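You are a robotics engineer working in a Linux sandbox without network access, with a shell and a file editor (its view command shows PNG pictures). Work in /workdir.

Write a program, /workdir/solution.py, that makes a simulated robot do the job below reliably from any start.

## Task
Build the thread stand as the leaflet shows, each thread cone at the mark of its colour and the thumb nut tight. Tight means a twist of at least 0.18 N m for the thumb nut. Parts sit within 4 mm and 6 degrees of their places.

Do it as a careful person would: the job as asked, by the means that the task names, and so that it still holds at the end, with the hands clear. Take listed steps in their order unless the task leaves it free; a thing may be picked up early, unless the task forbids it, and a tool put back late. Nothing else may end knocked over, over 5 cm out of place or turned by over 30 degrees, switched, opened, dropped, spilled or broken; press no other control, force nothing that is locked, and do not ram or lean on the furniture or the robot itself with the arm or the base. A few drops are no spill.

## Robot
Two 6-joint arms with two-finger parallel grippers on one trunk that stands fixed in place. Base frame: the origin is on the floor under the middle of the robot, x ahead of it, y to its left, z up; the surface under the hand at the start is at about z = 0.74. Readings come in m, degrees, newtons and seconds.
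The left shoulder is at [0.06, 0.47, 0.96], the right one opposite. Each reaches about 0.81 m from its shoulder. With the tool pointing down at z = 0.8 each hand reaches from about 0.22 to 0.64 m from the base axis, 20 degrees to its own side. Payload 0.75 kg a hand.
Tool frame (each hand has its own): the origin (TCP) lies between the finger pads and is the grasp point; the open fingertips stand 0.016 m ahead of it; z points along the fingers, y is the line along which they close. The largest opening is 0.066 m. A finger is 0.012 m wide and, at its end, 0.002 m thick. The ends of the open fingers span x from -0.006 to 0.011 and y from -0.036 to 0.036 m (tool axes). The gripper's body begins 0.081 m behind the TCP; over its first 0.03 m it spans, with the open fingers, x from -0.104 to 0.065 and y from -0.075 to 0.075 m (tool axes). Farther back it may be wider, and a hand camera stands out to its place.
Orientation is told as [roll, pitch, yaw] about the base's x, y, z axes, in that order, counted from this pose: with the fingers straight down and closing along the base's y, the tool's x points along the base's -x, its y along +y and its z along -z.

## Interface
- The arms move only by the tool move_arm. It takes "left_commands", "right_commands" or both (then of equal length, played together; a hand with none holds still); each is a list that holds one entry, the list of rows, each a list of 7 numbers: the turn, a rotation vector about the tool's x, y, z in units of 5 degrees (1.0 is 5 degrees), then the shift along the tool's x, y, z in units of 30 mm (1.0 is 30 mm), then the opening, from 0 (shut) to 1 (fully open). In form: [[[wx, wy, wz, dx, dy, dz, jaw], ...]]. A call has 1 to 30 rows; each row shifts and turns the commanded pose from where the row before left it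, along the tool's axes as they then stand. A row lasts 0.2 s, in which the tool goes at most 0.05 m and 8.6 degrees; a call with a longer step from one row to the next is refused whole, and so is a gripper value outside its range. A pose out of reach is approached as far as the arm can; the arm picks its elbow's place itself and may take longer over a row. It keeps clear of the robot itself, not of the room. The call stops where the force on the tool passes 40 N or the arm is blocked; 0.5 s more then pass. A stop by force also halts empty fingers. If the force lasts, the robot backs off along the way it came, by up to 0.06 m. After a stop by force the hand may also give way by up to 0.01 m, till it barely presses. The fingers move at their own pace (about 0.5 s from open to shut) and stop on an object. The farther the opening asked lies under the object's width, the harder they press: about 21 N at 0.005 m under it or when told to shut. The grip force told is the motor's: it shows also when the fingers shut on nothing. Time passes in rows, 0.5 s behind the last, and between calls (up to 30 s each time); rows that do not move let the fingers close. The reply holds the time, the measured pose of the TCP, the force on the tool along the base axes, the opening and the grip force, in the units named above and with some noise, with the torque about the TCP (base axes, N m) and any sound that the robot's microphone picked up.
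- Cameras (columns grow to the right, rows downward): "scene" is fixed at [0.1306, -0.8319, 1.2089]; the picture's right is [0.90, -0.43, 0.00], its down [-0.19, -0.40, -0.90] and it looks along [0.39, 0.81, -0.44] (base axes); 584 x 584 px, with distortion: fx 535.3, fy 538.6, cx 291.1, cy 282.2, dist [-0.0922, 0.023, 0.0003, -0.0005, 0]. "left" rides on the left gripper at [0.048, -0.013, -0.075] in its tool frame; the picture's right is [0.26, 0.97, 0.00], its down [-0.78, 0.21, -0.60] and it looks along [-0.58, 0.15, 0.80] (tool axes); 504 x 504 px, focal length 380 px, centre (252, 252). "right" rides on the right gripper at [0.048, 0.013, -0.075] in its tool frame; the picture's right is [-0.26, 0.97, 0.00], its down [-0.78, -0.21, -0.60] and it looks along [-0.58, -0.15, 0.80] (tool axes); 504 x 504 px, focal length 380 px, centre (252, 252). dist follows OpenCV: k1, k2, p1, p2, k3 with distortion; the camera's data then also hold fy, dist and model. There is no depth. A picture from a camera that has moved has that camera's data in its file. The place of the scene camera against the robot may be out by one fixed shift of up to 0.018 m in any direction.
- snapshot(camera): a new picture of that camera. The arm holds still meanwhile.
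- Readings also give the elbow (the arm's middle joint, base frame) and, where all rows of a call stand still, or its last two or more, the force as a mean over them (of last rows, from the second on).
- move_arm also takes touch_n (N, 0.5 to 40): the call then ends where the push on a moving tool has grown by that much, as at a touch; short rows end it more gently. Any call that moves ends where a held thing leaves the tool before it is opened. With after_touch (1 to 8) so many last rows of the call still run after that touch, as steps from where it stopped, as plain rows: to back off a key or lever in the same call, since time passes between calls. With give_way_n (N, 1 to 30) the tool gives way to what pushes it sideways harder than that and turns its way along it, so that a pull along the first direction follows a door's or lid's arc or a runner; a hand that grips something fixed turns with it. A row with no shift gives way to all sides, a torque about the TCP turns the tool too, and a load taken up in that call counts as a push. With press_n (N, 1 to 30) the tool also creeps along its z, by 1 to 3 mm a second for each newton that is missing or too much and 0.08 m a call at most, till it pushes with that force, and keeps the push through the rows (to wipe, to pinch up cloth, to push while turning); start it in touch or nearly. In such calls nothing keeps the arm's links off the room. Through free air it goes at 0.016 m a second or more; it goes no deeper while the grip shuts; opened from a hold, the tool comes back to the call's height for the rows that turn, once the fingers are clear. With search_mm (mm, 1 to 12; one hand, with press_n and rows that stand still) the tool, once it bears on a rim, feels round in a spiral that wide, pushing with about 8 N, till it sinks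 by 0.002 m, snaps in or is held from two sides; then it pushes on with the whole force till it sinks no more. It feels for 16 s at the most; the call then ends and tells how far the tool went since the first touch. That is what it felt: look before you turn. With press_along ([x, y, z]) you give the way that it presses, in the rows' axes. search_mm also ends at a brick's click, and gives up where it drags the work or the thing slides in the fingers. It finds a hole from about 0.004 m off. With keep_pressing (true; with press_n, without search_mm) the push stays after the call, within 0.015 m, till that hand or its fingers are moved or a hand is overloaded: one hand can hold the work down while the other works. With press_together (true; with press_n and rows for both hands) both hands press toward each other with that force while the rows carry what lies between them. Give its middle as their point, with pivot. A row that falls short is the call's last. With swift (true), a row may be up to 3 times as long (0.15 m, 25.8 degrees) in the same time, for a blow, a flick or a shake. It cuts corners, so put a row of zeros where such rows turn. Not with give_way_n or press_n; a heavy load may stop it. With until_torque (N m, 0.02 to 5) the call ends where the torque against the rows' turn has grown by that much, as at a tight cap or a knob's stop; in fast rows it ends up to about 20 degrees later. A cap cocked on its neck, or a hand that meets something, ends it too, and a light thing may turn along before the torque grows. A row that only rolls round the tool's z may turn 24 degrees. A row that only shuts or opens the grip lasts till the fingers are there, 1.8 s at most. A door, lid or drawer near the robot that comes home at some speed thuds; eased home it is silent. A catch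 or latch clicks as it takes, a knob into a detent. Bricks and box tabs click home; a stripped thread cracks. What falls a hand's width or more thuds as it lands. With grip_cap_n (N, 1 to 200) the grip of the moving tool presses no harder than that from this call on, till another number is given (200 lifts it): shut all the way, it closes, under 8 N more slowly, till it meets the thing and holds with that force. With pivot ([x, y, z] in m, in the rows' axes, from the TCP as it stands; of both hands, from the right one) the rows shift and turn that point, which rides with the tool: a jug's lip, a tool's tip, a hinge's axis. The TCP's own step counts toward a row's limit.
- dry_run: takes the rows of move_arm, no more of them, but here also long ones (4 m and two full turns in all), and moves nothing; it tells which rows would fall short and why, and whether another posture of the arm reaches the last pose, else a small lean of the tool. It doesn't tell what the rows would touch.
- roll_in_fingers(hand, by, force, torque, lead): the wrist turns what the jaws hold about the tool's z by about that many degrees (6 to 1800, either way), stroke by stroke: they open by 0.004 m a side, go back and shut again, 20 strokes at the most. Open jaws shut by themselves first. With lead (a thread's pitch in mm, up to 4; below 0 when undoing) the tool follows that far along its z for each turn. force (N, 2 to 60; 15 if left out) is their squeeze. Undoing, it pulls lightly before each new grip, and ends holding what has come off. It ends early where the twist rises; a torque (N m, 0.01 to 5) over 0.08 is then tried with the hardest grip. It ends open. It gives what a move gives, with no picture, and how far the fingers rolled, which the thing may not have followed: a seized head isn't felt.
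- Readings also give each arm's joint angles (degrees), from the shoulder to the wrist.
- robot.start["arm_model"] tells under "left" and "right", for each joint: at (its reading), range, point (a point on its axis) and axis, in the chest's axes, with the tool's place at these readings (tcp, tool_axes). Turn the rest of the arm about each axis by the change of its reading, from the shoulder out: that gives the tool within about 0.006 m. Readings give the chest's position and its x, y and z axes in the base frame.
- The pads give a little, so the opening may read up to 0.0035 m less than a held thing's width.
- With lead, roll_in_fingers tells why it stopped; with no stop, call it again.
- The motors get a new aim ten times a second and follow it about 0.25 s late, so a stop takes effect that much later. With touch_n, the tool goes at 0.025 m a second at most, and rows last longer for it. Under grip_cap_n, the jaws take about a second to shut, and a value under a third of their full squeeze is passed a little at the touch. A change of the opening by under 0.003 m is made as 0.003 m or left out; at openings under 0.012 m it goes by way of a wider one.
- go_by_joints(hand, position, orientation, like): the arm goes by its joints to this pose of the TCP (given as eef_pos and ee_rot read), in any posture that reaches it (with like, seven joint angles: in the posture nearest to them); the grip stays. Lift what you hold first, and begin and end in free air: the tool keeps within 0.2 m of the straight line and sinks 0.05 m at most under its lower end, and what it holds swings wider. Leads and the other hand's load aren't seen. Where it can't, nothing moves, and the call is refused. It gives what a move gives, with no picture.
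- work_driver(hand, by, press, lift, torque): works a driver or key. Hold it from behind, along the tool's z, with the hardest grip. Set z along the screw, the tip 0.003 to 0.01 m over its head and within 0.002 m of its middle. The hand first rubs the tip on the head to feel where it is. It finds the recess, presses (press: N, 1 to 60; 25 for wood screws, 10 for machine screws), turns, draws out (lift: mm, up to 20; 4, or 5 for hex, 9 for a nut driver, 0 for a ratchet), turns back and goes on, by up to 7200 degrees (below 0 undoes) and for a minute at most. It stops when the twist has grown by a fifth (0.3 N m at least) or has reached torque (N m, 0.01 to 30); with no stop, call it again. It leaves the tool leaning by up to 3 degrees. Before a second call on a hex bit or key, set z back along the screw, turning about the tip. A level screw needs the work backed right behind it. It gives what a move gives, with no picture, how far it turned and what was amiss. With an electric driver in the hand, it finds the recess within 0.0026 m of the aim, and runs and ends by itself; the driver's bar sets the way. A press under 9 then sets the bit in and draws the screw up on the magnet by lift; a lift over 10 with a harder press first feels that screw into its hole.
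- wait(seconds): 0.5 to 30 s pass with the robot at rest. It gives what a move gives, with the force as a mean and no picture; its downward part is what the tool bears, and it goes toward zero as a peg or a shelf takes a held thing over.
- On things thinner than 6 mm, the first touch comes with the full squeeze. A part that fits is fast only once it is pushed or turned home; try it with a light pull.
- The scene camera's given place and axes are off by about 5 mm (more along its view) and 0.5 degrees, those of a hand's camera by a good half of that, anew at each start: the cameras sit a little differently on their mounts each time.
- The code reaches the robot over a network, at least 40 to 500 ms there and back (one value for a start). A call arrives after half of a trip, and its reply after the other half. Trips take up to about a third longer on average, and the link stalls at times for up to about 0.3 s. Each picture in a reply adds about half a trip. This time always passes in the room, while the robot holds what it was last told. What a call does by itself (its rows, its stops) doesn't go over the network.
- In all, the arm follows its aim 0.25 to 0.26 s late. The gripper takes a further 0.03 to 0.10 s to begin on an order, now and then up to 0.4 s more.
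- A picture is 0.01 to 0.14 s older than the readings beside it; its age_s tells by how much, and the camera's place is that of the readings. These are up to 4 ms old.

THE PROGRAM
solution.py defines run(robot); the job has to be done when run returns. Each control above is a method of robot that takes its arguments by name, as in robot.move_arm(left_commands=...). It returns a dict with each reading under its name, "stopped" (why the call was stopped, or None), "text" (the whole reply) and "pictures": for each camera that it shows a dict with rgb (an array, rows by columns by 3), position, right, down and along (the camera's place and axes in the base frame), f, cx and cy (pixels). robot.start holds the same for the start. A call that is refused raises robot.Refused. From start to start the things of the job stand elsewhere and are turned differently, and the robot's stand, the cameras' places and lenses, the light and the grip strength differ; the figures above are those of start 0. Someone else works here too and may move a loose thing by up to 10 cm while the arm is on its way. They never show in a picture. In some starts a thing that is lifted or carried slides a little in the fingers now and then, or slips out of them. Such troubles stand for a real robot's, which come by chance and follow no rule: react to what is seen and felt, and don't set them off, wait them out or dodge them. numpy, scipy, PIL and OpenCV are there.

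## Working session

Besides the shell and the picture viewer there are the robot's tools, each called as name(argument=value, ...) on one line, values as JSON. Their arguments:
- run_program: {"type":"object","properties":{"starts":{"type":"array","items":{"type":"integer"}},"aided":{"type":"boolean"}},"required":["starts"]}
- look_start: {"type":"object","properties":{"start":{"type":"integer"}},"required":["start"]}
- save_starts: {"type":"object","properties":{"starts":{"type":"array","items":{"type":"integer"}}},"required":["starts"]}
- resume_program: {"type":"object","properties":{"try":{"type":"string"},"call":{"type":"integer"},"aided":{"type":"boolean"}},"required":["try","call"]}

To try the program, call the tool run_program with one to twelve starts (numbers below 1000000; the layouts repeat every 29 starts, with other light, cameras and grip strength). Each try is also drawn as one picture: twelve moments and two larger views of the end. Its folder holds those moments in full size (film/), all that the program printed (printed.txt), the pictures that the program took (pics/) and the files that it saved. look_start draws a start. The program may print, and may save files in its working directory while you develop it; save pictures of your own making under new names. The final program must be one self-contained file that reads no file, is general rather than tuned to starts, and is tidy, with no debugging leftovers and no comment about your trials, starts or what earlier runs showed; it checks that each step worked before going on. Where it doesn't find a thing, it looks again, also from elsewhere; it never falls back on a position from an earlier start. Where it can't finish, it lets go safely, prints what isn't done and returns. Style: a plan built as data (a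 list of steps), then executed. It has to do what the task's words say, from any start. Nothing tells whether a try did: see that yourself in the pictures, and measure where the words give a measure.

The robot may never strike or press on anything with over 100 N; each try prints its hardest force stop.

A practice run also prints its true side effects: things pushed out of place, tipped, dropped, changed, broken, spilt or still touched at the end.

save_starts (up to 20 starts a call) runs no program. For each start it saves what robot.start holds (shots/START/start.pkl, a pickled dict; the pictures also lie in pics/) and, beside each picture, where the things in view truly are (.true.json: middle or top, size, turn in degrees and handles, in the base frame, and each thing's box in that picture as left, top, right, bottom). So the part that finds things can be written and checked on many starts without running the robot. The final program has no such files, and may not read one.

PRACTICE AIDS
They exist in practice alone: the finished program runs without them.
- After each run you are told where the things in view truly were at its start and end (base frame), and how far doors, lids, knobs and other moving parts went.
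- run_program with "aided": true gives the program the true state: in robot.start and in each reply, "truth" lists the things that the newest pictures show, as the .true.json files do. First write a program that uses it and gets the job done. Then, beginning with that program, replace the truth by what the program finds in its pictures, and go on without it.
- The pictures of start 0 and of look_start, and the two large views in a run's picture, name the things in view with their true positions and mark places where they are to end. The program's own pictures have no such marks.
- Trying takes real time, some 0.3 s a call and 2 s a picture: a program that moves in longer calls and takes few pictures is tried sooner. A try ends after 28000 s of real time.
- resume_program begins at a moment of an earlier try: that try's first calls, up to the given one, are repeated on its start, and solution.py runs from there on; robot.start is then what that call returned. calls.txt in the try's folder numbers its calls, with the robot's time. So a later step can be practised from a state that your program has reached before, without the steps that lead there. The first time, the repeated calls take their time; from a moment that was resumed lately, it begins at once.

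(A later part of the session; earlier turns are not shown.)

```bash
cd /workdir && cat src/*.py > solution.py && cat src/65_watch.py src/60_find.py
```

```text
class Watch:
    """Finds the things with the hand cameras, and keeps the world up to date."""

    SURVEY = [(0.33, 0.14, 0), (0.25, 0.26, 0), (0.33, 0.42, 0), (0.52, 0.38, 0.08),
              (0.64, 0.46, 0.03), (0.68, 0.3, 0.03), (0.5, 0.24, 0)]

    def __init__(self, world, arms, calibration):
        self.world, self.arms, self.calibration = world, arms, calibration
        self.rng, self.views = np.random.default_rng(0), []

    def look_at(self, arm, target, distance, steep=68 * DEG, skip=()):
        """A list of one picture of a point, or an empty one if the arm has no sight of it."""
        pose = next(self.world.viewpoints(arm, target, distance, self.rng, steep, skip), None)
        return [] if pose is None else self.look_from(arm, pose)

    def look_from(self, arm, pose):
        self.use(arm)
        self.world.go(arm, pose)
        return [arm.look()]

    def use(self, arm):
        """Makes room for an arm."""
        for other in self.arms.values():
            if other is not arm:
                self.world.go_home(other)

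    def nearer(self, point):
        """The arm to look at a point with: an empty one, on that side if possible."""
        return min(self.arms.values(), key=lambda arm: (bool(arm.held), -point[1] * SIDE[arm.hand]))

    def calibrate(self, arm, pictures):
        """Pictures the base from the poses that tell most about the arm's errors."""
        calibration, world, hand, good = self.calibration, self.world, arm.hand, 0
        self.use(arm)
        for _ in range(pictures + 8):
            if calibration.sightings:
                base = world.one('base').pose
                poses = [pose for y in (-0.06, 0, 0.06) for pose in islice(world.viewpoints(
                    arm, carry(base, [-0.02, y, 0.02]), 0.26, self.rng, self.rng.uniform(35, 85) * DEG,
                    world.all('base')), 15)]
            else:
                middle = np.array([0.47, 0.07, TABLE]) + self.rng.uniform(-0.03, 0.03, 3)
                poses = list(islice(world.viewpoints(arm, middle, 0.28, self.rng), 1))
            if not poses:
                continue
            world.go(arm, max(poses, key=lambda pose: np.linalg.slogdet(
                calibration.doubt(hand, joints_for(hand, pose)) + 4 * calibration.SCATTER)[1]))
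            view = arm.look()
            calibration.add_fingers(view)
            calibration.place(view).screens = world.screens(world.all('base'))
            fit = fit_base(view, base, 55) if calibration.sightings else None
            if fit is None or fit.support < 0.75:
                fit = search_base(view)
            if fit and fit.support > 0.75 and fit.count > 150:
                calibration.add(hand, view.motors, fit)
                if not world.all('base'):
                    world.things.append(Thing(KINDS['base'], fit.pose))
                world.shift(world.one('base'), calibration.base())
                self.views.append(view)
                good += 1
            if good == pictures:
                return
        raise Trouble(f'the {hand} camera does not find the base')

    def survey(self):
        """Finds the table's edges and everything on it."""
        world, fresh = self.world, []
        for hand, arm in self.arms.items():
            for x, y, z in self.SURVEY:
                fresh += self.look_at(arm, np.array([x, y * SIDE[hand] + 0.03, TABLE + z]), 0.33)
        views = [self.calibration.place(view) for view in self.views] + fresh
        world.table = table_outline(fresh)
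        for _ in range(10):
            for kind in KINDS.values():
                while not kind.racked and len(world.all(kind.name)) < kind.count and self.enter(views, kind):
                    pass
            missing = [kind for kind in KINDS.values() if len(world.all(kind.name)) < kind.count]
            if not missing:
                world.known, world.marks, self.views = True, self.read_marks(views), []
                return
            for kind in (missing[0], missing[-1]):
                views += self.look_where_unseen(views, world.table, kind)
        raise Trouble('not found: ' + ', '.join(kind.name for kind in missing))

    def look_where_unseen(self, views, area, kind):
        """One more picture: the one that adds most to what the pictures so far show of an area."""
        world, rng, screens = self.world, self.rng, self.world.screens()
        grid = cells(*(np.arange(a + 0.008, b, 0.02) for a, b in zip(*area)), TABLE + kind.level * MM)
        grid = grid[clearance(np.c_[grid, np.zeros(len(grid))], world.solids_of(world.things)) > 0.005]
        need = 0.1 ** sum(Camera(view.pose, view.blind, screens).covers(grid) for view in views) * np.ones(len(grid))
        options = []
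        empty = [arm for arm in self.arms.values() if not arm.held]
        for target, arm in product(rng.choice(grid, 5, p=need / need.sum()), empty):
            mount = camera_mount(arm.hand)
            blind = finger_mask(mount, FULL_OPENING)
            options += [(Camera(pose @ mount, blind, screens).covers(grid) @ need, arm, pose)
                        for pose in islice(world.viewpoints(arm, target, 0.26, rng, rng.uniform(55, 90) * DEG), 3)]
        return self.look_from(*max(options, key=first)[1:]) if options else []

    def enter(self, views, kind):
        """Adds one more thing of a kind to the world, if the pictures show one."""
        world = self.world
        things = [Thing(kind, np.eye(4))]
        if kind.name == 'rack':
            things += [Thing(KINDS[name], hole, things[0]) for name, hole in rack_holes()]
        world.things += things
        if not self.spot(views, things[0], world.table):
            del world.things[-len(things):]
        return things[0] in world.things

    def guesses(self, views, thing, area):
        """Poses at which a thing may stand as it should."""
        kind = thing.kind
        if kind.name == 'leaflet':
            return hunches(views, kind, (area[0] + [0.2, 0.3], area[1] - [0.1, 0.3]), 4,
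                           yaws=np.arange(-16, 17) * DEG, solids=[box((0, -0.21, -1), (0.012, 0.21, 1))])
        if kind.name == 'base':
            return hunches(views, kind, area, 4, yaws=yaw_of(thing.pose) + np.arange(-30, 31, 2) * DEG)
        if kind.name == 'rack':
            return self.rack_guesses(views, thing, area)
        if kind.name == 'guide arm':
            poses = hunches(views, kind, (area[0] - 0.06, area[1] + 0.06), 5)
            return poses + [pose @ ABOUT_THE_BAR for pose in poses]
        if kind.racked:
            return [self.world.one('rack').pose @ hole for name, hole in rack_holes() if name == kind.name]
        return hunches(views, kind, area, 5 + 3 * kind.count)

    def rack_guesses(self, views, rack, area):
        """The rack is found by the black top of a mast in it, and turned about that until its edges fit."""
        shape, masts = self.world.shape_of(rack), [t for t in self.world.group(rack) if t.kind.paint == 'black']
        tops = [(top, inv(mast.pose) @ rack.pose) for mast in masts[::-1]
                for top in hunches(views, mast.kind, area, 4, frame(UP * RACK_FLOOR * MM), [0])]
        for yaws, (top, seat) in product(np.split(np.arange(-60, 300, 3) * DEG, [40]), tops):
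            poses = [top @ frame(R=rot_z(yaw)) @ seat for yaw in yaws]
            for view in best_views(views, shape, poses[len(poses) // 2])[:2]:
                yield max((view.sweep(shape, pose, 24, 2) for pose in poses), key=itemgetter(1))[0]

    def mishaps(self, views, kind, area):
        """Poses at which a part may have come to rest after a fall."""
        if kind.racked:
            return fallen_rods(views, kind)
        rests = [raised(rest, height) for rest in kind.rests for height in (0, 0.016)]
        return [pose for rest in rests for pose in hunches(
            views, kind, area, 3, rest, np.arange(24) * 15 * DEG if rest[2, 2] < 0.5 else None)]

    def likeliest(self, views, thing, area):
        """The pose, apart from all other things, at which the pictures best show one like this; and how well."""
        world, kind, group = self.world, thing.kind, self.world.group(thing)
        shape, best = world.shape_of(thing), (0.0, None)
        others = world.solids_of(other for other in world.things
                                 if other not in group and not (kind.racked and other.kind.name == 'rack'))
        for view in views:
            view.screens = world.screens(group)
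        core = np.array([[*solid.pose[:3, 3], solid.half.min() / 2] for solid in shape.solids])

        def possible(pose):
            if kind.paint in COLOURS:
                votes = colour_votes(views, carry(pose, np.outer([0.03, 0.045, 0.06, 0.075], UP)))
                if votes[COLOURS.index(kind.paint)] < 0.15 * votes.max():
                    return False
            balls = carry_balls(pose, core)
            room = clearance(np.r_[balls, [[*pose[:3, 3], 0]]], others).min()
            return room > 0 and balls[:, 2].min() > TABLE and world.on_table(balls).any()

        def best_of(guesses, best):
            for guess in filter(possible, guesses):
                support, pose = confirm(views, shape, guess)
                if 0.35 < support < 0.8:
                    support, pose = max((support, pose), confirm(views, shape, pose, 20 * MM), key=first)
                best = max(best, (support * possible(pose), pose), key=first)
                if best[0] > (0.88 if kind.name == 'guide arm' else 0.76):
                    break
            return best

        best = best_of(self.guesses(views, thing, area), best)
        if best[0] < FOUND and kind.name in ('holder', 'plate', 'thumb nut'):
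            best = best_of(sketches(views, kind, area, 6), best)
        if best[0] > FOUND and kind.name == 'guide arm':      # its bar alone fits either way round
            best = max(best, confirm(views, shape, best[1] @ ABOUT_THE_BAR),
                       key=lambda twin: evidence(views, shape, twin[1]))
        if best[0] < SURE and thing.lost and kind.width:
            rest = [unexplained(view, area) for view in views[-5:]]
            for guess in self.mishaps(rest, kind, area):
                support, pose = triangulate(rest, shape, guess)
                pose = pose if kind.turns else laid(pose[:3, 3], pose[:3, 2])
                best = max(best, ((support - 0.05) * possible(pose), pose), key=first)
        return best

    def spot(self, views, thing, area):
        """Moves a thing to where the pictures show it. A doubtful sighting gets a closer look."""
        support, pose = self.likeliest(views, thing, area)
        if FOUND - 0.07 < support < SURE:
            middle = carry(pose, thing.kind.shape.data[:, :3].mean(0))
            views += self.look_at(self.nearer(middle), middle, 0.24, skip=self.world.group(thing))
            support, pose = self.likeliest(views, thing, area)
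        if support > FOUND:
            self.world.shift(thing, pose)
            thing.host = self.world.one('rack') if thing.upright and thing.kind.racked else None
        return support > FOUND

    def read_marks(self, views):
        """The colour of the mark at each boss."""
        base = self.world.one('base')
        for view in views:
            view.screens = self.world.screens([base])
        patches = [cells(np.array([-58, -55, -52]), y + np.array([-22, -15, 15, 22]), 12) * MM for _, y in BOSSES]
        votes = np.array([colour_votes(views, carry(base.pose, patch)) for patch in patches])
        order = max(permutations(range(4)), key=lambda order: votes[range(4), order].sum())
        return [COLOURS[i] for i in order]

    def fit(self, view, thing, off=8 * MM):
        """Fits a thing on the table, with all that sits in it, near its last place. None if it is out of sight."""
        world = self.world
        view.screens, view.lenience = world.screens(world.group(thing)), 0.45
        shape, guess = world.shape_of(thing), levelled(thing.pose) if thing.upright else thing.pose
        fit = locate(view, shape, guess, off)
        if fit.support > FOUND and fit.count > 14:
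            world.shift(thing, fit.pose)
            return True
        return False if view.outline(shape, guess)[4].sum() > 26 else None

    def fit_loose(self, view, shape, guess, cov, poses, shifts):
        """Fits a part near a guess, or else near that one of many poses and shifts which suits much better."""
        fit = Fit(view, shape, guess, cov, reaches=(7, 5, 3, 2, 1.5))
        scores = [view.scan(shape, pose, shifts) * (1 - 0.15 * norm(gap(guess, pose)[3:]) ** 0.5 - 3 * norm(shifts, axis=1))
                  for pose in poses]
        i, j = np.unravel_index(np.argmax(scores), np.shape(scores))
        other = Fit(view, shape, nudged(poses[i], np.r_[shifts[j], 0, 0, 0]), cov, reaches=(4, 3, 2, 1.5))
        return other if other.support > fit.support + 0.07 else fit

    def fit_alone(self, view, thing, cov, rise=0.0):
        """Fits a part that sits on its mate, up to `rise` higher than thought."""
        view.screens, view.lenience = self.world.screens([thing]), 0.6
        shifts = np.arange(0, rise + MM, MM)[:, None] * UP
        fit = self.fit_loose(view, thing.kind.shape, thing.pose, cov, [thing.pose], shifts)
        if fit.support > FOUND and fit.count > 8:
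            thing.pose = fit.pose
        return thing.pose is fit.pose

    def fit_held(self, view, arm):
        """Measures how a part sits between the fingers, where it may have slid or swung."""
        def swung(most, step):
            return [frame(PAD, rot_y(a * DEG)) @ frame(-PAD) @ arm.in_hand for a in range(-most, most + 1, step)]

        own = copy(view)
        own.pose, own.doubt = self.calibration.mount(arm.hand), self.calibration.SCATTER
        own.screens, own.lenience = [], 0.7
        shift = lever(arm.in_hand[:3, 3] - PAD)
        cov = shift @ np.diag(np.r_[np.array([1.5, 0.3, 2]) * MM, np.array([0.7, 3, 1]) * DEG] ** 2) @ shift.T
        kind, axis = arm.held.kind, arm.in_hand[:3, 2]
        shifts = np.array(list(product(range(-42 if kind.top > 0.09 else -26, 27), range(-6, 7)))) @ [axis, np.cross(axis, [0, 1, 0])] * MM
        fit = self.fit_loose(own, kind.shape, arm.in_hand, cov, swung(26, 2), shifts)
        if fit.support < FOUND + 0.05:
            spins = [frame(R=rot_z(spin)) for spin in np.arange(-44, 45, 4) * DEG] if kind.turns == 4 else []
            poses = swung(90, 3) + [pose @ spin for pose in swung(4, 4) for spin in spins]
            wide = self.fit_loose(own, kind.shape, arm.in_hand, cov, poses, shifts)
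            fit = wide if wide.support > fit.support + 0.1 else fit
        if fit.support > FOUND:
            arm.in_hand = fit.pose
        arm.held.pose = arm.part
        return fit.support > FOUND

    def search(self, thing):
        """Looks for a thing that is not at its last place: first around it, then farther off."""
        world, last = self.world, np.r_[thing.place[:2], TABLE]
        world.shift(thing, levelled(thing.pose))
        skip, world.known = world.group(thing), False
        try:
            for span, pictures in ((0.13, 4), (0.3, 6), (1.0, 12)):
                area = np.maximum(last[:2] - span, world.table[0]), np.minimum(last[:2] + span, world.table[1])
                views = self.look_at(self.nearer(last), last, 0.28, skip=skip)
                for _ in range(pictures):
                    if self.spot(views, thing, area):
                        thing.lost = False
                        return
                    views += self.look_where_unseen(views, area, thing.kind)
        finally:
            world.known = True
        raise Trouble(f'the {thing.kind.name} is not to be found')

# ------------------------------------------------------------------ finding things

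ON_TABLE = spread(10, 1.0, 0.3, 8)
FOUND, SURE = 0.55, 0.68     # shares of a part's edges that have to show where they are expected
PITCH = 3 * MM


def locate(view, shape, guess, off=12 * MM, cov=ON_TABLE):
    """Fits a part that is expected within `off` of a guess."""
    reach = int(np.clip(off * view.focal / norm(view.pose[:3, 3] - guess[:3, 3]), 6, 60))
    return Fit(view, shape, guess, cov, view.sweep(shape, guess, reach)[0])


def best_views(views, shape, pose):
    """Up to three pictures that show most of a part."""
    sizes = [view.outline(shape, pose)[4].sum() for view in views]
    return [views[i] for i in np.argsort(sizes)[::-1][:3] if sizes[i] > max(14, 0.45 * max(sizes))]


def agreement(views, shape, pose):
    return float(np.mean(sorted(Fit(view, shape, pose, spread(2, 1, 0.3, 1)).support for view in views)[-2:]))


def evidence(views, shape, pose):
    """How many more of a part's edges the pictures show than they miss."""
    fits = [Fit(view, shape, pose, spread(2, 1, 0.3, 1)) for view in views]
    return sum(2 * fit.count - fit.view.outline(shape, fit.pose)[4].sum() for fit in fits)


def colour_votes(views, points):
    """How much of each of the cones' colours the pictures show at some points."""
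    return sum(np.array([sample(view.paint(colour), view.project(points[view.shows(points)])).sum()
                         for colour in COLOURS]) for view in views)


def confirm(views, shape, guess, off=12 * MM):
    """Fits a part that rests on the table; gives the support that it has in the pictures, and its pose."""
    views = best_views(views, shape, guess)
    if not views:
        return 0.0, guess
    best = max((locate(view, shape, guess, off) for view in views), key=lambda fit: fit.count * fit.support)
    return agreement(views, shape, best.pose), best.pose


def triangulate(views, shape, guess):
    """The same for a part that may lean on something: each picture narrows down what the last left open."""
    views, slides = best_views(views, shape, guess), np.arange(-30, 31)[:, None] * MM
    if len(views) < 2:
        return 0.0, guess
    fit = locate(views[0], shape, guess, 8 * MM, spread(8, 7, 8, 8))
    for view in views[1:] + views[:1]:
        fit = Fit(view, shape, fit.pose, fit.cov + spread(0.3, 0.3, 0.3, 0.3), reaches=(8, 5, 3, 2, 1.5))
    scores = sum(view.scan(shape, fit.pose, slides * fit.pose[:3, 2]) for view in views)
    fit.pose = fit.pose @ frame(slides[scores.argmax()] * UP)
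    for view in views:
        fit = Fit(view, shape, fit.pose, fit.cov + spread(0.5, 0.5, 0.5, 0.5))
    return agreement(views, shape, fit.pose), fit.pose


def unexplained(view, area):
    """A picture that is blind outside an area of the table, and along the edges of the things that are known."""
    pixels = cells(np.arange(2, SIZE, 4), np.arange(2, SIZE, 4), 0)[:, 1::-1]
    points = view.at_height(pixels, TABLE + 0.035)
    inside = view.shows(points) & ((points[:, :2] > area[0]) & (points[:, :2] < area[1])).all(1)
    blind = np.kron(~inside.reshape(SIZE // 4, -1), np.ones((4, 4), np.uint8))
    for shape, pose in view.screens:
        for uv in view.outline(shape, pose)[1]:
            cv2.circle(blind, np.int32(np.round(uv)), 3, 1, -1)
    rest = copy(view)
    rest.blind, rest.maps = view.blind | (blind > 0), {}
    return rest


def rods(view, kind, middle, count):
    """The ends, in pixels, of the likeliest pairs of lines that a slender part's shaft may have drawn."""
    steps = np.arange(-0.22, 0.22, MM)
    spots = view.project(cells(middle[0] + steps, middle[1] + steps, TABLE + 0.02)).reshape(len(steps), -1, 2)
    slopes = np.array([sample(slope, spots) for slope in view.slopes()]) * ((spots > 0) & (spots < SIZE)).all(2)
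    side, (best, angles) = abs(kind.shape.data[0, :2]).max() / MM, np.zeros((2, *spots.shape[:2]), np.float32)
    x, y = np.ogrid[-50:51, -50:51]
    for angle in np.arange(90) * 2 * DEG:
        c, s = np.cos(angle), np.sin(angle)
        drawn = (c * np.gradient(spots, axis=0) + s * np.gradient(spots, axis=1)).reshape(-1, 2)
        slope = np.take_along_axis(slopes, heading(drawn[:, ::-1] * [1, -1]).reshape(1, *best.shape), 0)[0]
        along = np.sign(47 - abs(x * c + y * s))
        lines = [np.float32(ramp(abs(y * c - x * s - offset), 1.8, 0.6) * along) for offset in (-side, side)]
        score = np.minimum(*(cv2.filter2D(slope, -1, line) for line in lines))
        angles[score > best], best = angle, np.maximum(score, best)
    for _ in range(count):
        i, j = np.unravel_index(best.argmax(), best.shape)
        cv2.circle(best, (int(j), int(i)), 25, 0, -1)
        centre = [middle[0] + steps[i], middle[1] + steps[j], TABLE + 0.02]
        yield view.project(centre + np.outer([-0.047, 0.047], rot_z(angles[i, j])[:, 0]))


def fallen_rods(views, kind):
    """Poses at which a slender part may lie, on the table or across what stands there."""
    slides = np.arange(-24, 25, 2)[:, None] * MM
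    for view, others in [(view, [other for other in views if other is not view]) for view in views[-2:]]:
        for ends in rods(view, kind, view.at_height([SIZE / 2, SIZE / 3], TABLE), 3):
            options = []
            for heights, order in product(product((5, 16, 26, 36), repeat=2), (1, -1) if kind.turns else (1,)):
                foot, head = (view.at_height(end, TABLE + h * MM) for end, h in zip(ends[::order], heights))
                pose = laid((foot + head) / 2 - 0.048 * unit(head - foot), head - foot)
                scores = sum(seer.scan(kind.shape, pose, slides * pose[:3, 2]) for seer in [view] + others[-3:])
                options.append((scores.max(), pose @ frame(slides[scores.argmax()] * UP)))
            yield max(options, key=first)[1]


def hunches(views, kind, area, count, rest=np.eye(4), yaws=None, solids=None):
    """Poses at which a map of the table, as drawn from the pictures, shows a part's colour and cross-section.

    `rest` is the part's pose over the table, before it is turned and shifted.
    """
    level = carry(rest, UP * kind.level * MM)[2]
    span = int(norm(carry(rest, kind.shape.data[:, :3])[:, :2], axis=1).max() / PITCH) + 5
    xs, ys = (np.arange(a - 5 * PITCH, b + 5 * PITCH, PITCH) for a, b in zip(*area))
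    grid = cells(xs, ys, TABLE + level)
    total, seen = np.zeros((2, len(grid)))
    for view in views:
        framed = view.frames(grid)
        sight = view.pose[:3, 3] - grid[framed]
        weight = ramp(unit(sight)[:, 2], 0.35, 0.7) / (sight ** 2).sum(1)
        total[framed] += weight * sample(view.paint(kind.paint), view.project(grid[framed]))
        seen[framed] += weight
    painted = ((total + 0.1) / (seen + 0.5)).reshape(len(xs), -1).astype(np.float32)
    if yaws is None:
        yaws = np.arange(0, 2 * np.pi / kind.turns, min(2 / span, 0.4)) if kind.turns else [0]
    offsets, scores = np.arange(-span, span + 1) * PITCH, []
    for yaw in yaws:
        spots = carry(inv(rest), cells(offsets, offsets, level) @ rot_z(yaw))
        away = clearance(np.c_[spots, np.zeros(len(spots))], solids or kind.shape.solids).reshape(len(offsets), -1)
        inside, ring = away <= 0, (away > 4 * MM) & (away < 12 * MM)
        scores.append(cv2.filter2D(painted, -1, np.float32(inside / inside.sum() - ring / ring.sum())))
    best, score, found = np.argmax(scores, 0), np.max(scores, 0), []
    score[:5] = score[-5:] = score[:, :5] = score[:, -5:] = 0
    while len(found) < count and score.max() > 0.12:
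        i, j = np.unravel_index(score.argmax(), score.shape)
        found.append(frame([xs[i], ys[j], TABLE], rot_z(yaws[best[i, j]])) @ rest)
        score[np.hypot(*np.ogrid[-i:len(xs) - i, -j:len(ys) - j]) < 7] = 0
    return found


def sketches(views, kind, area, count):
    """Poses at which edges that nothing known explains look like a round part, whatever their colour."""
    grid, found = cells(*(np.arange(a + 0.02, b, 0.04) for a, b in zip(*area)), TABLE), []
    shifts = cells(*[np.arange(-21, 22, 1.5) * MM] * 2, 0)
    for view in (unexplained(view, area) for view in views):
        for p in grid[view.covers(grid + UP * kind.level * MM) > 0.3]:
            scores = view.scan(kind.shape, frame(p), shifts)
            found.append((scores.max(), p + shifts[scores.argmax()]))
    while found and count:
        place, count = max(found, key=first)[1], count - 1
        found = [item for item in found if norm(item[1] - place) > 0.012]
        yield frame(place)


def fit_base(view, guess, reach=40):
    """Fits the base in a picture whose camera may still be off by some degrees."""
    shape, eye, axis, best = KINDS['base'].shape, view.pose[:3, 3], view.pose[:3, 2], None
    for depth, roll in [(d, r) for d in (0, -0.012, 0.012) for r in (0, -3, 3)]:
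        start = nudged(frame(eye), np.r_[axis * depth, axis * roll * DEG]) @ frame(-eye) @ guess
        start = view.sweep(shape, start, reach, 2, level=False)[0]
        fit = Fit(view, shape, guess, spread(30, 1, 0.1, 8), start, (8, 6, 5, 4, 3, 2, 1.5, 1.2, 1.2))
        if best is None or fit.support > best.support:
            best = fit
        if best.support > 0.82:
            break
    return best


def search_base(view):
    shape = KINDS['base'].shape
    grid = cells(np.arange(0.28, 0.7, 0.06), np.arange(-0.2, 0.33, 0.06), TABLE)
    grid = grid[view.frames(grid + 12 * MM * UP)]
    found = [view.sweep(shape, frame(p, rot_z(yaw * DEG)), 40, 2.5) for p in grid for yaw in range(-15, 16, 6)]
    found = [item for item in found if view.outline(shape, item[0])[4].sum() > 120]
    fits = [fit_base(view, pose, 12) for pose, _ in sorted(found, key=lambda item: -item[1])[:4]]
    return max(fits, key=lambda fit: fit.support, default=None)


def table_outline(views):
    """The corners of the rectangle in which the pictures show wood."""
    xs, ys = np.arange(0.1, 1.0, 0.004), np.arange(-0.75, 0.85, 0.004)
    grid = cells(xs, ys, TABLE)
    votes, seen = np.zeros(len(grid)), np.zeros(len(grid))
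    for view in views:
        shown = view.frames(grid) & (unit(view.pose[:3, 3] - grid)[:, 2] > 0.4)
        votes += shown * (sample(view.paint('table'), view.project(grid)) - 0.45)
        seen += shown
    wood = (votes / np.maximum(seen, 1)).reshape(len(xs), len(ys))

    def edge(values, profile, length):
        return values[np.argmax(np.convolve(profile, np.ones(round(length / 0.004)), 'valid'))] - 0.002

    front = edge(xs, wood[:, (abs(ys) > 0.2) & (abs(ys) < 0.5)].sum(1), TABLE_SIZE[0])
    right = edge(ys, wood[(xs > front) & (xs < front + TABLE_SIZE[0])].sum(0), TABLE_SIZE[1])
    return np.array([front, right]), np.array([front, right]) + TABLE_SIZE
```

```bash
cd /workdir && cat src/70_grasp.py src/80_work.py
```

```text
# ------------------------------------------------------------------ choosing grips

TILTS = np.array([0, 10, 20, 28, 35, 42, 50, 60, 70, 90, 115]) * DEG
HOVER = 0.05
END_OVER_END = frame(UP * KINDS['pin'].top, rot_y(np.pi))
Grip = namedtuple('Grip', 'cost tool')


def alike(kind, pose):
    """All poses in which a part looks as it does in this one."""
    turns = kind.turns or 24
    poses = [pose @ frame(R=rot_z(2 * np.pi * k / turns)) for k in range(turns)]
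    if kind.name == 'pin' and pose[2, 2] < 0.7:
        poses += [turned @ END_OVER_END for turned in poses]
    return poses


def least_cost(grips):
    return min((grip.cost for grip in grips.values()), default=np.inf)


def opening_for(kind):
    return min(kind.width * MM + 0.014, FULL_OPENING)


def hover_for(kind):
    """How far over its grip the tool stands well clear of a part."""
    return max(HOVER, kind.top - kind.grip * MM + 0.035)


def tools_on(kind, pose, tilt, side=0.0):
    """The poses in which the tool grips a part, with its fingertips just clear of what that rests on.

    Only the guide arm is gripped from several sides; from two of them a finger stands over its stem.
    """
    grip = tool_pose(UP * kind.grip * MM, side, tilt) @ frame(-PAD * [kind.name != 'thumb nut', 1, 1])
    floor = max(carry(pose, kind.shape.data[:, :3])[:, 2].min(), TABLE) + min(1.5, kind.width / 16) * MM
    floor += GUIDE_BAR * MM * abs(np.sin(side))
    fingers, tools = np.concatenate(finger_hulls(kind.width * MM)), []
    slides = (0, 0.026) if kind.name == 'pin' and pose[2, 2] < 0.7 else (0,)
    for tool in (turned @ raised(grip, slide) for turned in alike(kind, pose) for slide in slides):
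        rise = max(0, floor - carry(tool, fingers)[:, 2].min())
        if rise < 10 * MM and (pose[2, 2] > 0.7 or abs(tool[2, 1]) < 0.13):
            tools.append(raised(tool, rise))
    return tools


class Planner:
    """Chooses arms, grips and places to put things down."""

    def __init__(self, world):
        self.world, self.failed = world, []       # tool poses at which the last tries went wrong

    def easiest(self, hand, tools, lift, balls, skip, slack=0):
        """Of some tool poses, the one that the arm works at best, from there up to `lift` above it."""
        options, best = [], Grip(np.inf, None)
        for tool in tools:
            path = [reachable(hand, tool, slack)]
            path += [reachable(hand, raised(tool, lift), 2 * slack)] if path[0] is not None else []
            if path[-1] is not None:
                stretch = max(norm(wrist_of(hand, raised(tool, h))) for h in (0, lift))
                cost = (np.arccos(np.clip(-tool[2, 2], -1, 1)) / (30 * DEG) + abs(path[0][3]) / (50 * DEG)
                        + abs(path[0][5]) / (150 * DEG) + ramp(stretch, 0.56, REACH) + ramp(stretch, 0.3, 0.2)
                        + ramp(path[0][4], 22 * DEG, 12 * DEG))
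                cost += 3 * sum(apart(tool, other) < 0.04 for other in self.failed)
                options.append((cost, tool, path))
        for cost, tool, path in sorted(options, key=first):
            if cost >= best.cost:
                break
            room = self.world.room(hand, path, balls, skip).min()
            cost += 3 * ramp(room, 9 * MM, 2 * MM) * (tool[2, 3] > TABLE + 0.03 or room < 4 * MM)
            cost += 4 * ramp(clearance(arm_balls(hand, path[0], balls), TRUNK.solids).min(), 0.03, 0.012)
            if room > (2 - 4 * slack) * MM and cost < best.cost:
                best = Grip(cost, tool)
        return best

    def grips(self, thing, pose, lift=None, only=None, skip=()):
        """The best tool pose for each way (hand, tilt, side) to hold a part that has this pose."""
        kind, grips = thing.kind, {}
        balls = body_balls(opening_for(kind))
        sides = np.arange(4 if kind.turns == 1 else 1) * np.pi / 2
        for way in only or product(SIDE, TILTS, sides):
            hand, tilt, side = way
            if norm(pose[:3, 3] - shoulder(hand)) < 0.9 and (tilt < 80 * DEG or pose[2, 2] < 0.7):
                tools = tools_on(kind, pose, tilt, side)
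                grip = self.easiest(hand, tools, lift or hover_for(kind), balls, [thing, *skip])
                if grip.tool is not None:
                    grips[way] = Grip(grip.cost + 0.4 * max(0, tilt / DEG - 28) + 4 * abs(np.sin(side)), grip.tool)
        return grips

    def hindrances(self, things):
        """The cost of the best grip on one of some parts if its neighbours go, those, and the room to keep."""
        loose, options = [other for other in self.world.things if other.loose], []
        for thing in things:
            for (hand, _, _), grip in self.grips(thing, thing.pose, skip=loose).items():
                balls = arm_balls(hand, joints_for(hand, grip.tool), body_balls(opening_for(thing.kind)))
                near = [other for other in loose if other is not thing
                        and clearance(balls, self.world.solids_of([other])).min() < 6 * MM]
                if near:
                    options.append((grip.cost + 3 * len(near), near, Solid(thing.pose, np.full(3, 0.13), True)))
        return min(options, key=first, default=(np.inf, [], None))

    @staticmethod
    def match(here, there):
        """The way to hold a part that suits two places best, and its cost."""
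        return min(((here[way].cost + there[way].cost, way) for way in here if way in there),
                   default=(np.inf, None))

    def spots(self, thing, rest, keep_out=()):
        """Free places for a part that rests on the table in some way, each with the room around it."""
        world, kind, upright = self.world, thing.kind, rest[2, 2] > 0.7
        others = world.solids_of(other for other in world.things if other is not thing) + list(keep_out)
        others += world.walls(0.03)
        balls, spots = carry_balls(rest, kind.shape.balls(0)), []
        for p in cells(*(np.arange(a + 0.04, b - 0.03, 0.03) for a, b in zip(*world.table)), TABLE):
            for yaw in np.arange(0, 2 * np.pi / ((kind.turns or 8) if upright else 1), np.pi / 4):
                placed = carry_balls(frame(p, rot_z(yaw)), balls)
                if norm(p - thing.place) > 0.05 and world.on_table(placed, 0.02 if upright else 0.06).all():
                    room = clearance(placed, others).min()
                    if room > (0.012 if kind.turns == 1 else 0.02):
                        spots.append((frame(p, rot_z(yaw)) @ rest, min(room, *(p[:2] - world.table[0] - 0.03))))
        return spots

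    def best_spot(self, thing, spots, here, there, giver, taker):
        """The cost of passing a part on by way of the best of some spots, that spot, and the first way to hold it."""
        kind, best = thing.kind, (np.inf, None, None)
        ample = max(0.05, min(kind.top, 0.09))
        ways = {way for way in here if way[0] == giver} | {way for way in there if way[0] == taker}

        def bother(spot):
            far = max(norm((spot[0][:3, 3] - shoulder(hand))[:2]) for hand in (giver, taker))
            move = gap(thing.pose, spot[0])
            return (max(far, 0.45) - 2 * min(spot[1], ample) + 0.2 * norm(move[:3])
                    + 0.02 * norm(move[3:]) * (kind.turns == 1))

        ranked, enough = sorted(spots, key=bother), 10 if thing.upright and not kind.turns else 40
        for tried, (pose, room) in enumerate(ranked[:enough] + ranked[enough:13 * enough:5]):
            if tried >= 2 * enough and best[0] < 12:
                break
            between = self.grips(thing, pose, only=ways if pose[2, 2] > 0.7 else None)
            far, before = (norm(place - shoulder(taker)) for place in (pose[:3, 3], thing.place))
            onward = 40 + 60 * far if pose[2, 2] > 0.7 else 80 + least_cost(between)
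            if kind.turns == 1 and far > max(before - 0.02, 0.68):
                onward = np.inf
            cost, way = self.match(here, between)
            cost += min(self.match(between, there)[0], onward) + 2 * ramp(room, ample, 0.02)
            best = min(best, (cost, pose, way), key=first)
        return best

    def stopover(self, thing, here, there, keep_out=()):
        """The same over the whole table and both hands. A part is only laid down if it cannot be stood up."""
        for rest in thing.kind.rests:
            spots = self.spots(thing, rest, keep_out)
            hands = product({way[0] for way in here}, {way[0] for way in there} or SIDE)
            best = min((self.best_spot(thing, spots, here, there, *pair) for pair in sorted(hands)), key=first)
            if best[0] < np.inf:
                return best
        raise Trouble(f'no place to put the {thing.kind.name} down')

    def release_pose(self, arm, pose, lift, slack=1, there=False):
        """The tool pose at which the held part has this pose, or one like it. An arm that is there stays as it is."""
        kind = arm.held.kind
        tools = [turned @ inv(arm.in_hand) for turned in alike(kind, pose)]
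        tools = [tool for tool in tools if pose[2, 2] > 0.7 or abs(tool[2, 1]) < 0.13]
        tools.sort(key=lambda tool: norm(gap(arm.pose, tool)[3:]))
        for options in (tools[:1], tools[:3]) if there else (tools,):
            tool = self.easiest(arm.hand, options, lift, body_balls(opening_for(kind)), [arm.held], slack).tool
            if tool is not None:
                return tool
        raise Trouble(f'the {kind.name} cannot be brought to its place as it is held')


# ------------------------------------------------------------------ handling parts

class Seat(namedtuple('Seat', 'x y z entry mate')):
    """A part's place in the base's frame (mm), the height at which its foot meets its mate, and that mate."""

    @property
    def pose(self):
        return frame(np.array(self[:3]) * MM)

    @property
    def depth(self):
        return (self.entry - self.z) * MM


def seat_for(name, boss=0):
    mast = {'lower mast': (12, SOCKET_TOP, None), 'upper mast': (107, 147, 'lower mast'),
            'guide arm': (204, 240, 'upper mast'), 'thumb nut': (226, 240, 'guide arm')}
    spool = {'pin': (12, BOSS_TOP), 'plate': (BOSS_TOP, 112)}
    return Seat(*SOCKET, *mast[name]) if name in mast else Seat(*BOSSES[boss], *spool.get(name, (40.8, 112)), None)


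def lift_at(kind, seat):
    """How far the hand rises to be clear of a seat, with the part or without it."""
    return max(seat.depth, kind.top - kind.grip * MM) + 0.018


class Handler:
    """Picks parts up and puts them down."""

    def __init__(self, robot):
        self.robot, self.calibration, self.world = robot, Calibration(), World()
        self.arms = {hand: Arm(robot, hand, self.calibration) for hand in SIDE}
        self.watch, self.planner = Watch(self.world, self.arms, self.calibration), Planner(self.world)

    @property
    def base(self):
        return self.world.one('base')

    @property
    def goal(self):
        """The place of the base, clear of the rack, at which the right hand stands upright over the socket."""
        rack, options = self.world.one('rack'), []
        balls = carry_balls(raised(rack.pose, -0.025), rack.kind.shape.balls(0))
        for nearer, reach in product((0, 0.012, 0.024), (0.53, 0.545, 0.56)):
            x = max(self.world.table[0][0] + 0.076 - nearer, 0.29)
            y = shoulder('right')[1] + np.sqrt(reach ** 2 - (x + SOCKET[0] * MM - shoulder('right')[0]) ** 2)
            pose = frame([x, min(y, 0.0), TABLE])
            room = clearance(balls, self.base.kind.shape.solids_at(pose)[:1]).min()
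            options.append((10 * max(0, 0.022 - room) + nearer + 2 * reach, pose))
        return min(options, key=first)[1]

    def ready(self, arm):
        """Prepares an empty hand for fine work."""
        self.watch.use(arm)
        arm.renew()
        arm.jaw = 1.0

    def pick(self, thing, way, tool):
        """Grips a part in the given way and lifts it."""
        world, watch, kind, arm = self.world, self.watch, thing.kind, self.arms[way[0]]
        hover, seated = hover_for(kind), thing.host is self.base
        self.ready(arm)
        self.planner.failed.append(tool)
        world.go(arm, raised(tool, hover))
        if not watch.fit(arm.look(), thing.host or thing, 10 * MM):
            (thing.host or thing).lost = True
            raise Trouble(f'the {kind.name} is not at its place')
        tool = min(tools_on(kind, thing.pose, *way[1:]), key=lambda option: apart(option, tool), default=tool)
        arm.jaw = opening_for(kind) / FULL_OPENING
        arm.settle(raised(tool, hover - 0.02), PAD, 2 * MM, 5 * MM, 2 * DEG)
        arm.line(raised(tool, 3 * MM))
        arm.settle(tool, PAD, 1.2 * MM, 1.0 * MM, 1.2 * DEG, 5)
        arm.in_hand = inv(arm.pose) @ thing.pose
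        if kind.name == 'pin' and arm.in_hand[2, 2] > 0:
            arm.in_hand = arm.in_hand @ END_OVER_END
        arm.in_hand[1, 3] -= carry(arm.in_hand, UP * kind.grip * MM)[1]
        arm.grip(0)
        if not arm.grips(kind):
            arm.grip(opening_for(kind))
            arm.line(raised(tool, hover))
            (thing.host or thing).lost = True
            raise Trouble(f'the fingers missed the {kind.name}')
        arm.held, thing.held, thing.host, self.planner.failed = thing, True, None, []
        width = arm.width
        arm.line(raised(arm.pose, thing.seat.depth + 0.015 if seated else HOVER), 6 * MM, free=False)
        if abs(arm.width - width) > 1.5 * MM:
            watch.fit_held(arm.look(), arm)
        return arm

    def let_go(self, arm, lift):
        thing = arm.held
        thing.pose, thing.held, thing.lost, arm.held = arm.part, False, True, None
        arm.grip(opening_for(thing.kind))
        arm.line(raised(arm.pose, lift), 8 * MM)
        arm.grip(FULL_OPENING)

    def put_down(self, arm, pose):
        thing = arm.held
        self.world.go(arm, raised(self.planner.release_pose(arm, pose, HOVER), 0.6 * HOVER))
        self.watch.fit_held(arm.look(), arm)
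        tool = self.planner.release_pose(arm, pose, HOVER, there=True)
        arm.settle(raised(tool, 6 * MM), arm.in_hand[:3, 3], 3 * MM, 2 * MM, 1.2 * DEG)
        arm.line(raised(tool, -1.5 * MM), 2 * MM, free=False)
        self.let_go(arm, HOVER)
        thing.lost = not self.watch.fit(arm.look(), thing)
        if thing.lost:
            raise Trouble(f'the {thing.kind.name} is not where it was put')

    def set_down(self, arm):
        """Gets the held part out of the hand, at the nearest place that suits."""
        thing, rack = arm.held, self.world.one('rack')
        spots = [sorted(map(first, self.planner.spots(thing, rest)), key=lambda T: norm(gap(T, arm.part)[:3]))[:90:3]
                 for rest in thing.kind.rests]
        holes = [rack.pose @ hole for name, hole in rack_holes() if name == thing.kind.name]
        holes = [hole for hole in holes if all(norm(hole[:3, 3] - other.place) > 0.01 for other in self.world.things)]
        for pose in sum(spots, holes):
            with suppress(Trouble):
                self.planner.release_pose(arm, pose, HOVER, slack=0)
                return self.put_down(arm, pose)
            if not arm.held:
                return
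        raise Trouble(f'no place to put the {thing.kind.name} down')

    def empty_hands(self):
        for arm in self.arms.values():
            if arm.held:
                self.set_down(arm)

    def stand_clear(self):
        self.empty_hands()
        for arm in self.arms.values():
            self.world.go_home(arm)

    def grips_at_seat(self, thing, seat, base):
        """The ways to hold a part at its seat; there a steep one costs more than a stopover does."""
        grips = self.planner.grips(thing, base @ seat.pose, lift_at(thing.kind, seat))
        return {way: Grip(cost + 0.7 * max(0, way[1] / DEG - thing.kind.tilt), tool)
                for way, (cost, tool) in grips.items()}

    def make_room(self, things, here, keep_out=(), depth=0):
        """If neighbours leave only awkward grips on some parts, moves one of them. Tells whether it did."""
        if least_cost(here) > 4 and depth < 3:
            cost, near, room = self.planner.hindrances(things)
            if cost < least_cost(here) - 1:
                self.set_aside(near, [*keep_out, room], depth + 1)
                return True
        if not here:
            raise Trouble(f'the {things[0].kind.name} cannot be reached')
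        return False

    def set_aside(self, things, keep_out=(), depth=0):
        """Moves the handiest of some parts to where it will be easy to take later, or makes room for that."""
        options = [(thing, self.planner.grips(thing, thing.pose)) for thing in things]
        thing, here = min(options, key=lambda option: least_cost(option[1]))
        if not self.make_room(things, here, keep_out, depth):
            name, boss = thing.kind.name, 1 if thing.place[1] > 0 else 2
            boss = self.world.marks.index(name.split()[0]) if 'cone' in name else boss
            there = self.grips_at_seat(thing, seat_for(name, boss), self.goal)
            _, spot, way = self.planner.stopover(thing, here, there, keep_out)
            self.put_down(self.pick(thing, way, here[way].tool), spot)

    def fetch(self, things, seat):
        """Picks up one of some like parts such that it can be brought to a seat, if need be by way of stopovers."""
        planner, kind = self.planner, things[0].kind
        for arm in self.arms.values():
            if arm.held in things:
                with suppress(Trouble):
                    planner.release_pose(arm, self.base.pose @ seat.pose, seat.depth + 0.01)
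                    return arm
        self.empty_hands()
        for _ in range(7):
            there = self.grips_at_seat(things[0], seat, self.base.pose)
            if not there:
                break
            options = [(thing, planner.grips(thing, thing.pose)) for thing in things]
            thing, here = min(options, key=lambda option: (planner.match(option[1], there)[0], least_cost(option[1])))
            cost, way = planner.match(here, there)
            if way and (way[1] <= kind.tilt * DEG or kind.racked and way[1] < 55 * DEG):
                return self.pick(thing, way, here[way].tool)
            if not self.make_room(things, here):
                detour, spot, first_way = planner.stopover(thing, here, there)
                if way and cost < detour + 2:
                    return self.pick(thing, way, here[way].tool)
                self.put_down(self.pick(thing, first_way, here[first_way].tool), spot)
        raise Trouble(f'the {kind.name} cannot be brought to its place')

    def check_seat(self, thing, views=()):
        """Looks whether a part is on its mate, and whether it sits at its place there."""
        watch, seat, last, views = self.watch, thing.seat, thing.pose, list(views)
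        stack = [other for other in self.world.things if other.seat and other.seat[:2] == seat[:2]]
        for steep in (None, 50 * DEG, 30 * DEG, 60 * DEG):
            if steep:
                top = carry(self.base.pose @ seat.pose, UP * thing.kind.top * 0.7)
                views = watch.look_at(watch.nearer(top), top, 0.17, steep, stack)
            for view in views:
                thing.host = None
                if watch.fit(view, self.base, 4 * MM) is False:
                    continue
                thing.pose = self.base.pose @ seat.pose
                if watch.fit_alone(view, thing, spread(0.4, 2, 0.8, 1.5), seat.depth - 3 * MM):
                    last, thing.lost = thing.pose, False
                    off = gap(self.base.pose @ seat.pose, thing.pose)
                    thing.fitted = bool(norm(off[:2]) < 4 * MM and abs(off[2]) < 3.2 * MM)
                thing.pose, thing.host = last, None if thing.lost else self.base
                if thing.fitted:
                    return

    def check_grip(self, arm):
        if arm.held:
            arm.grip(0)
            if arm.empty:
                self.let_go(arm, 0.02)

    def recover(self):
        """After trouble: finds out what the hands still hold, and looks for what has gone astray."""
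        for arm in self.arms.values():
            self.check_grip(arm)
        for thing in self.world.things:
            if thing.lost and thing.seat and norm((thing.pose - self.base.pose @ thing.seat.pose)[:2, 3]) < 0.015:
                self.check_seat(thing)
            if thing.lost:
                self.watch.search(thing)
```

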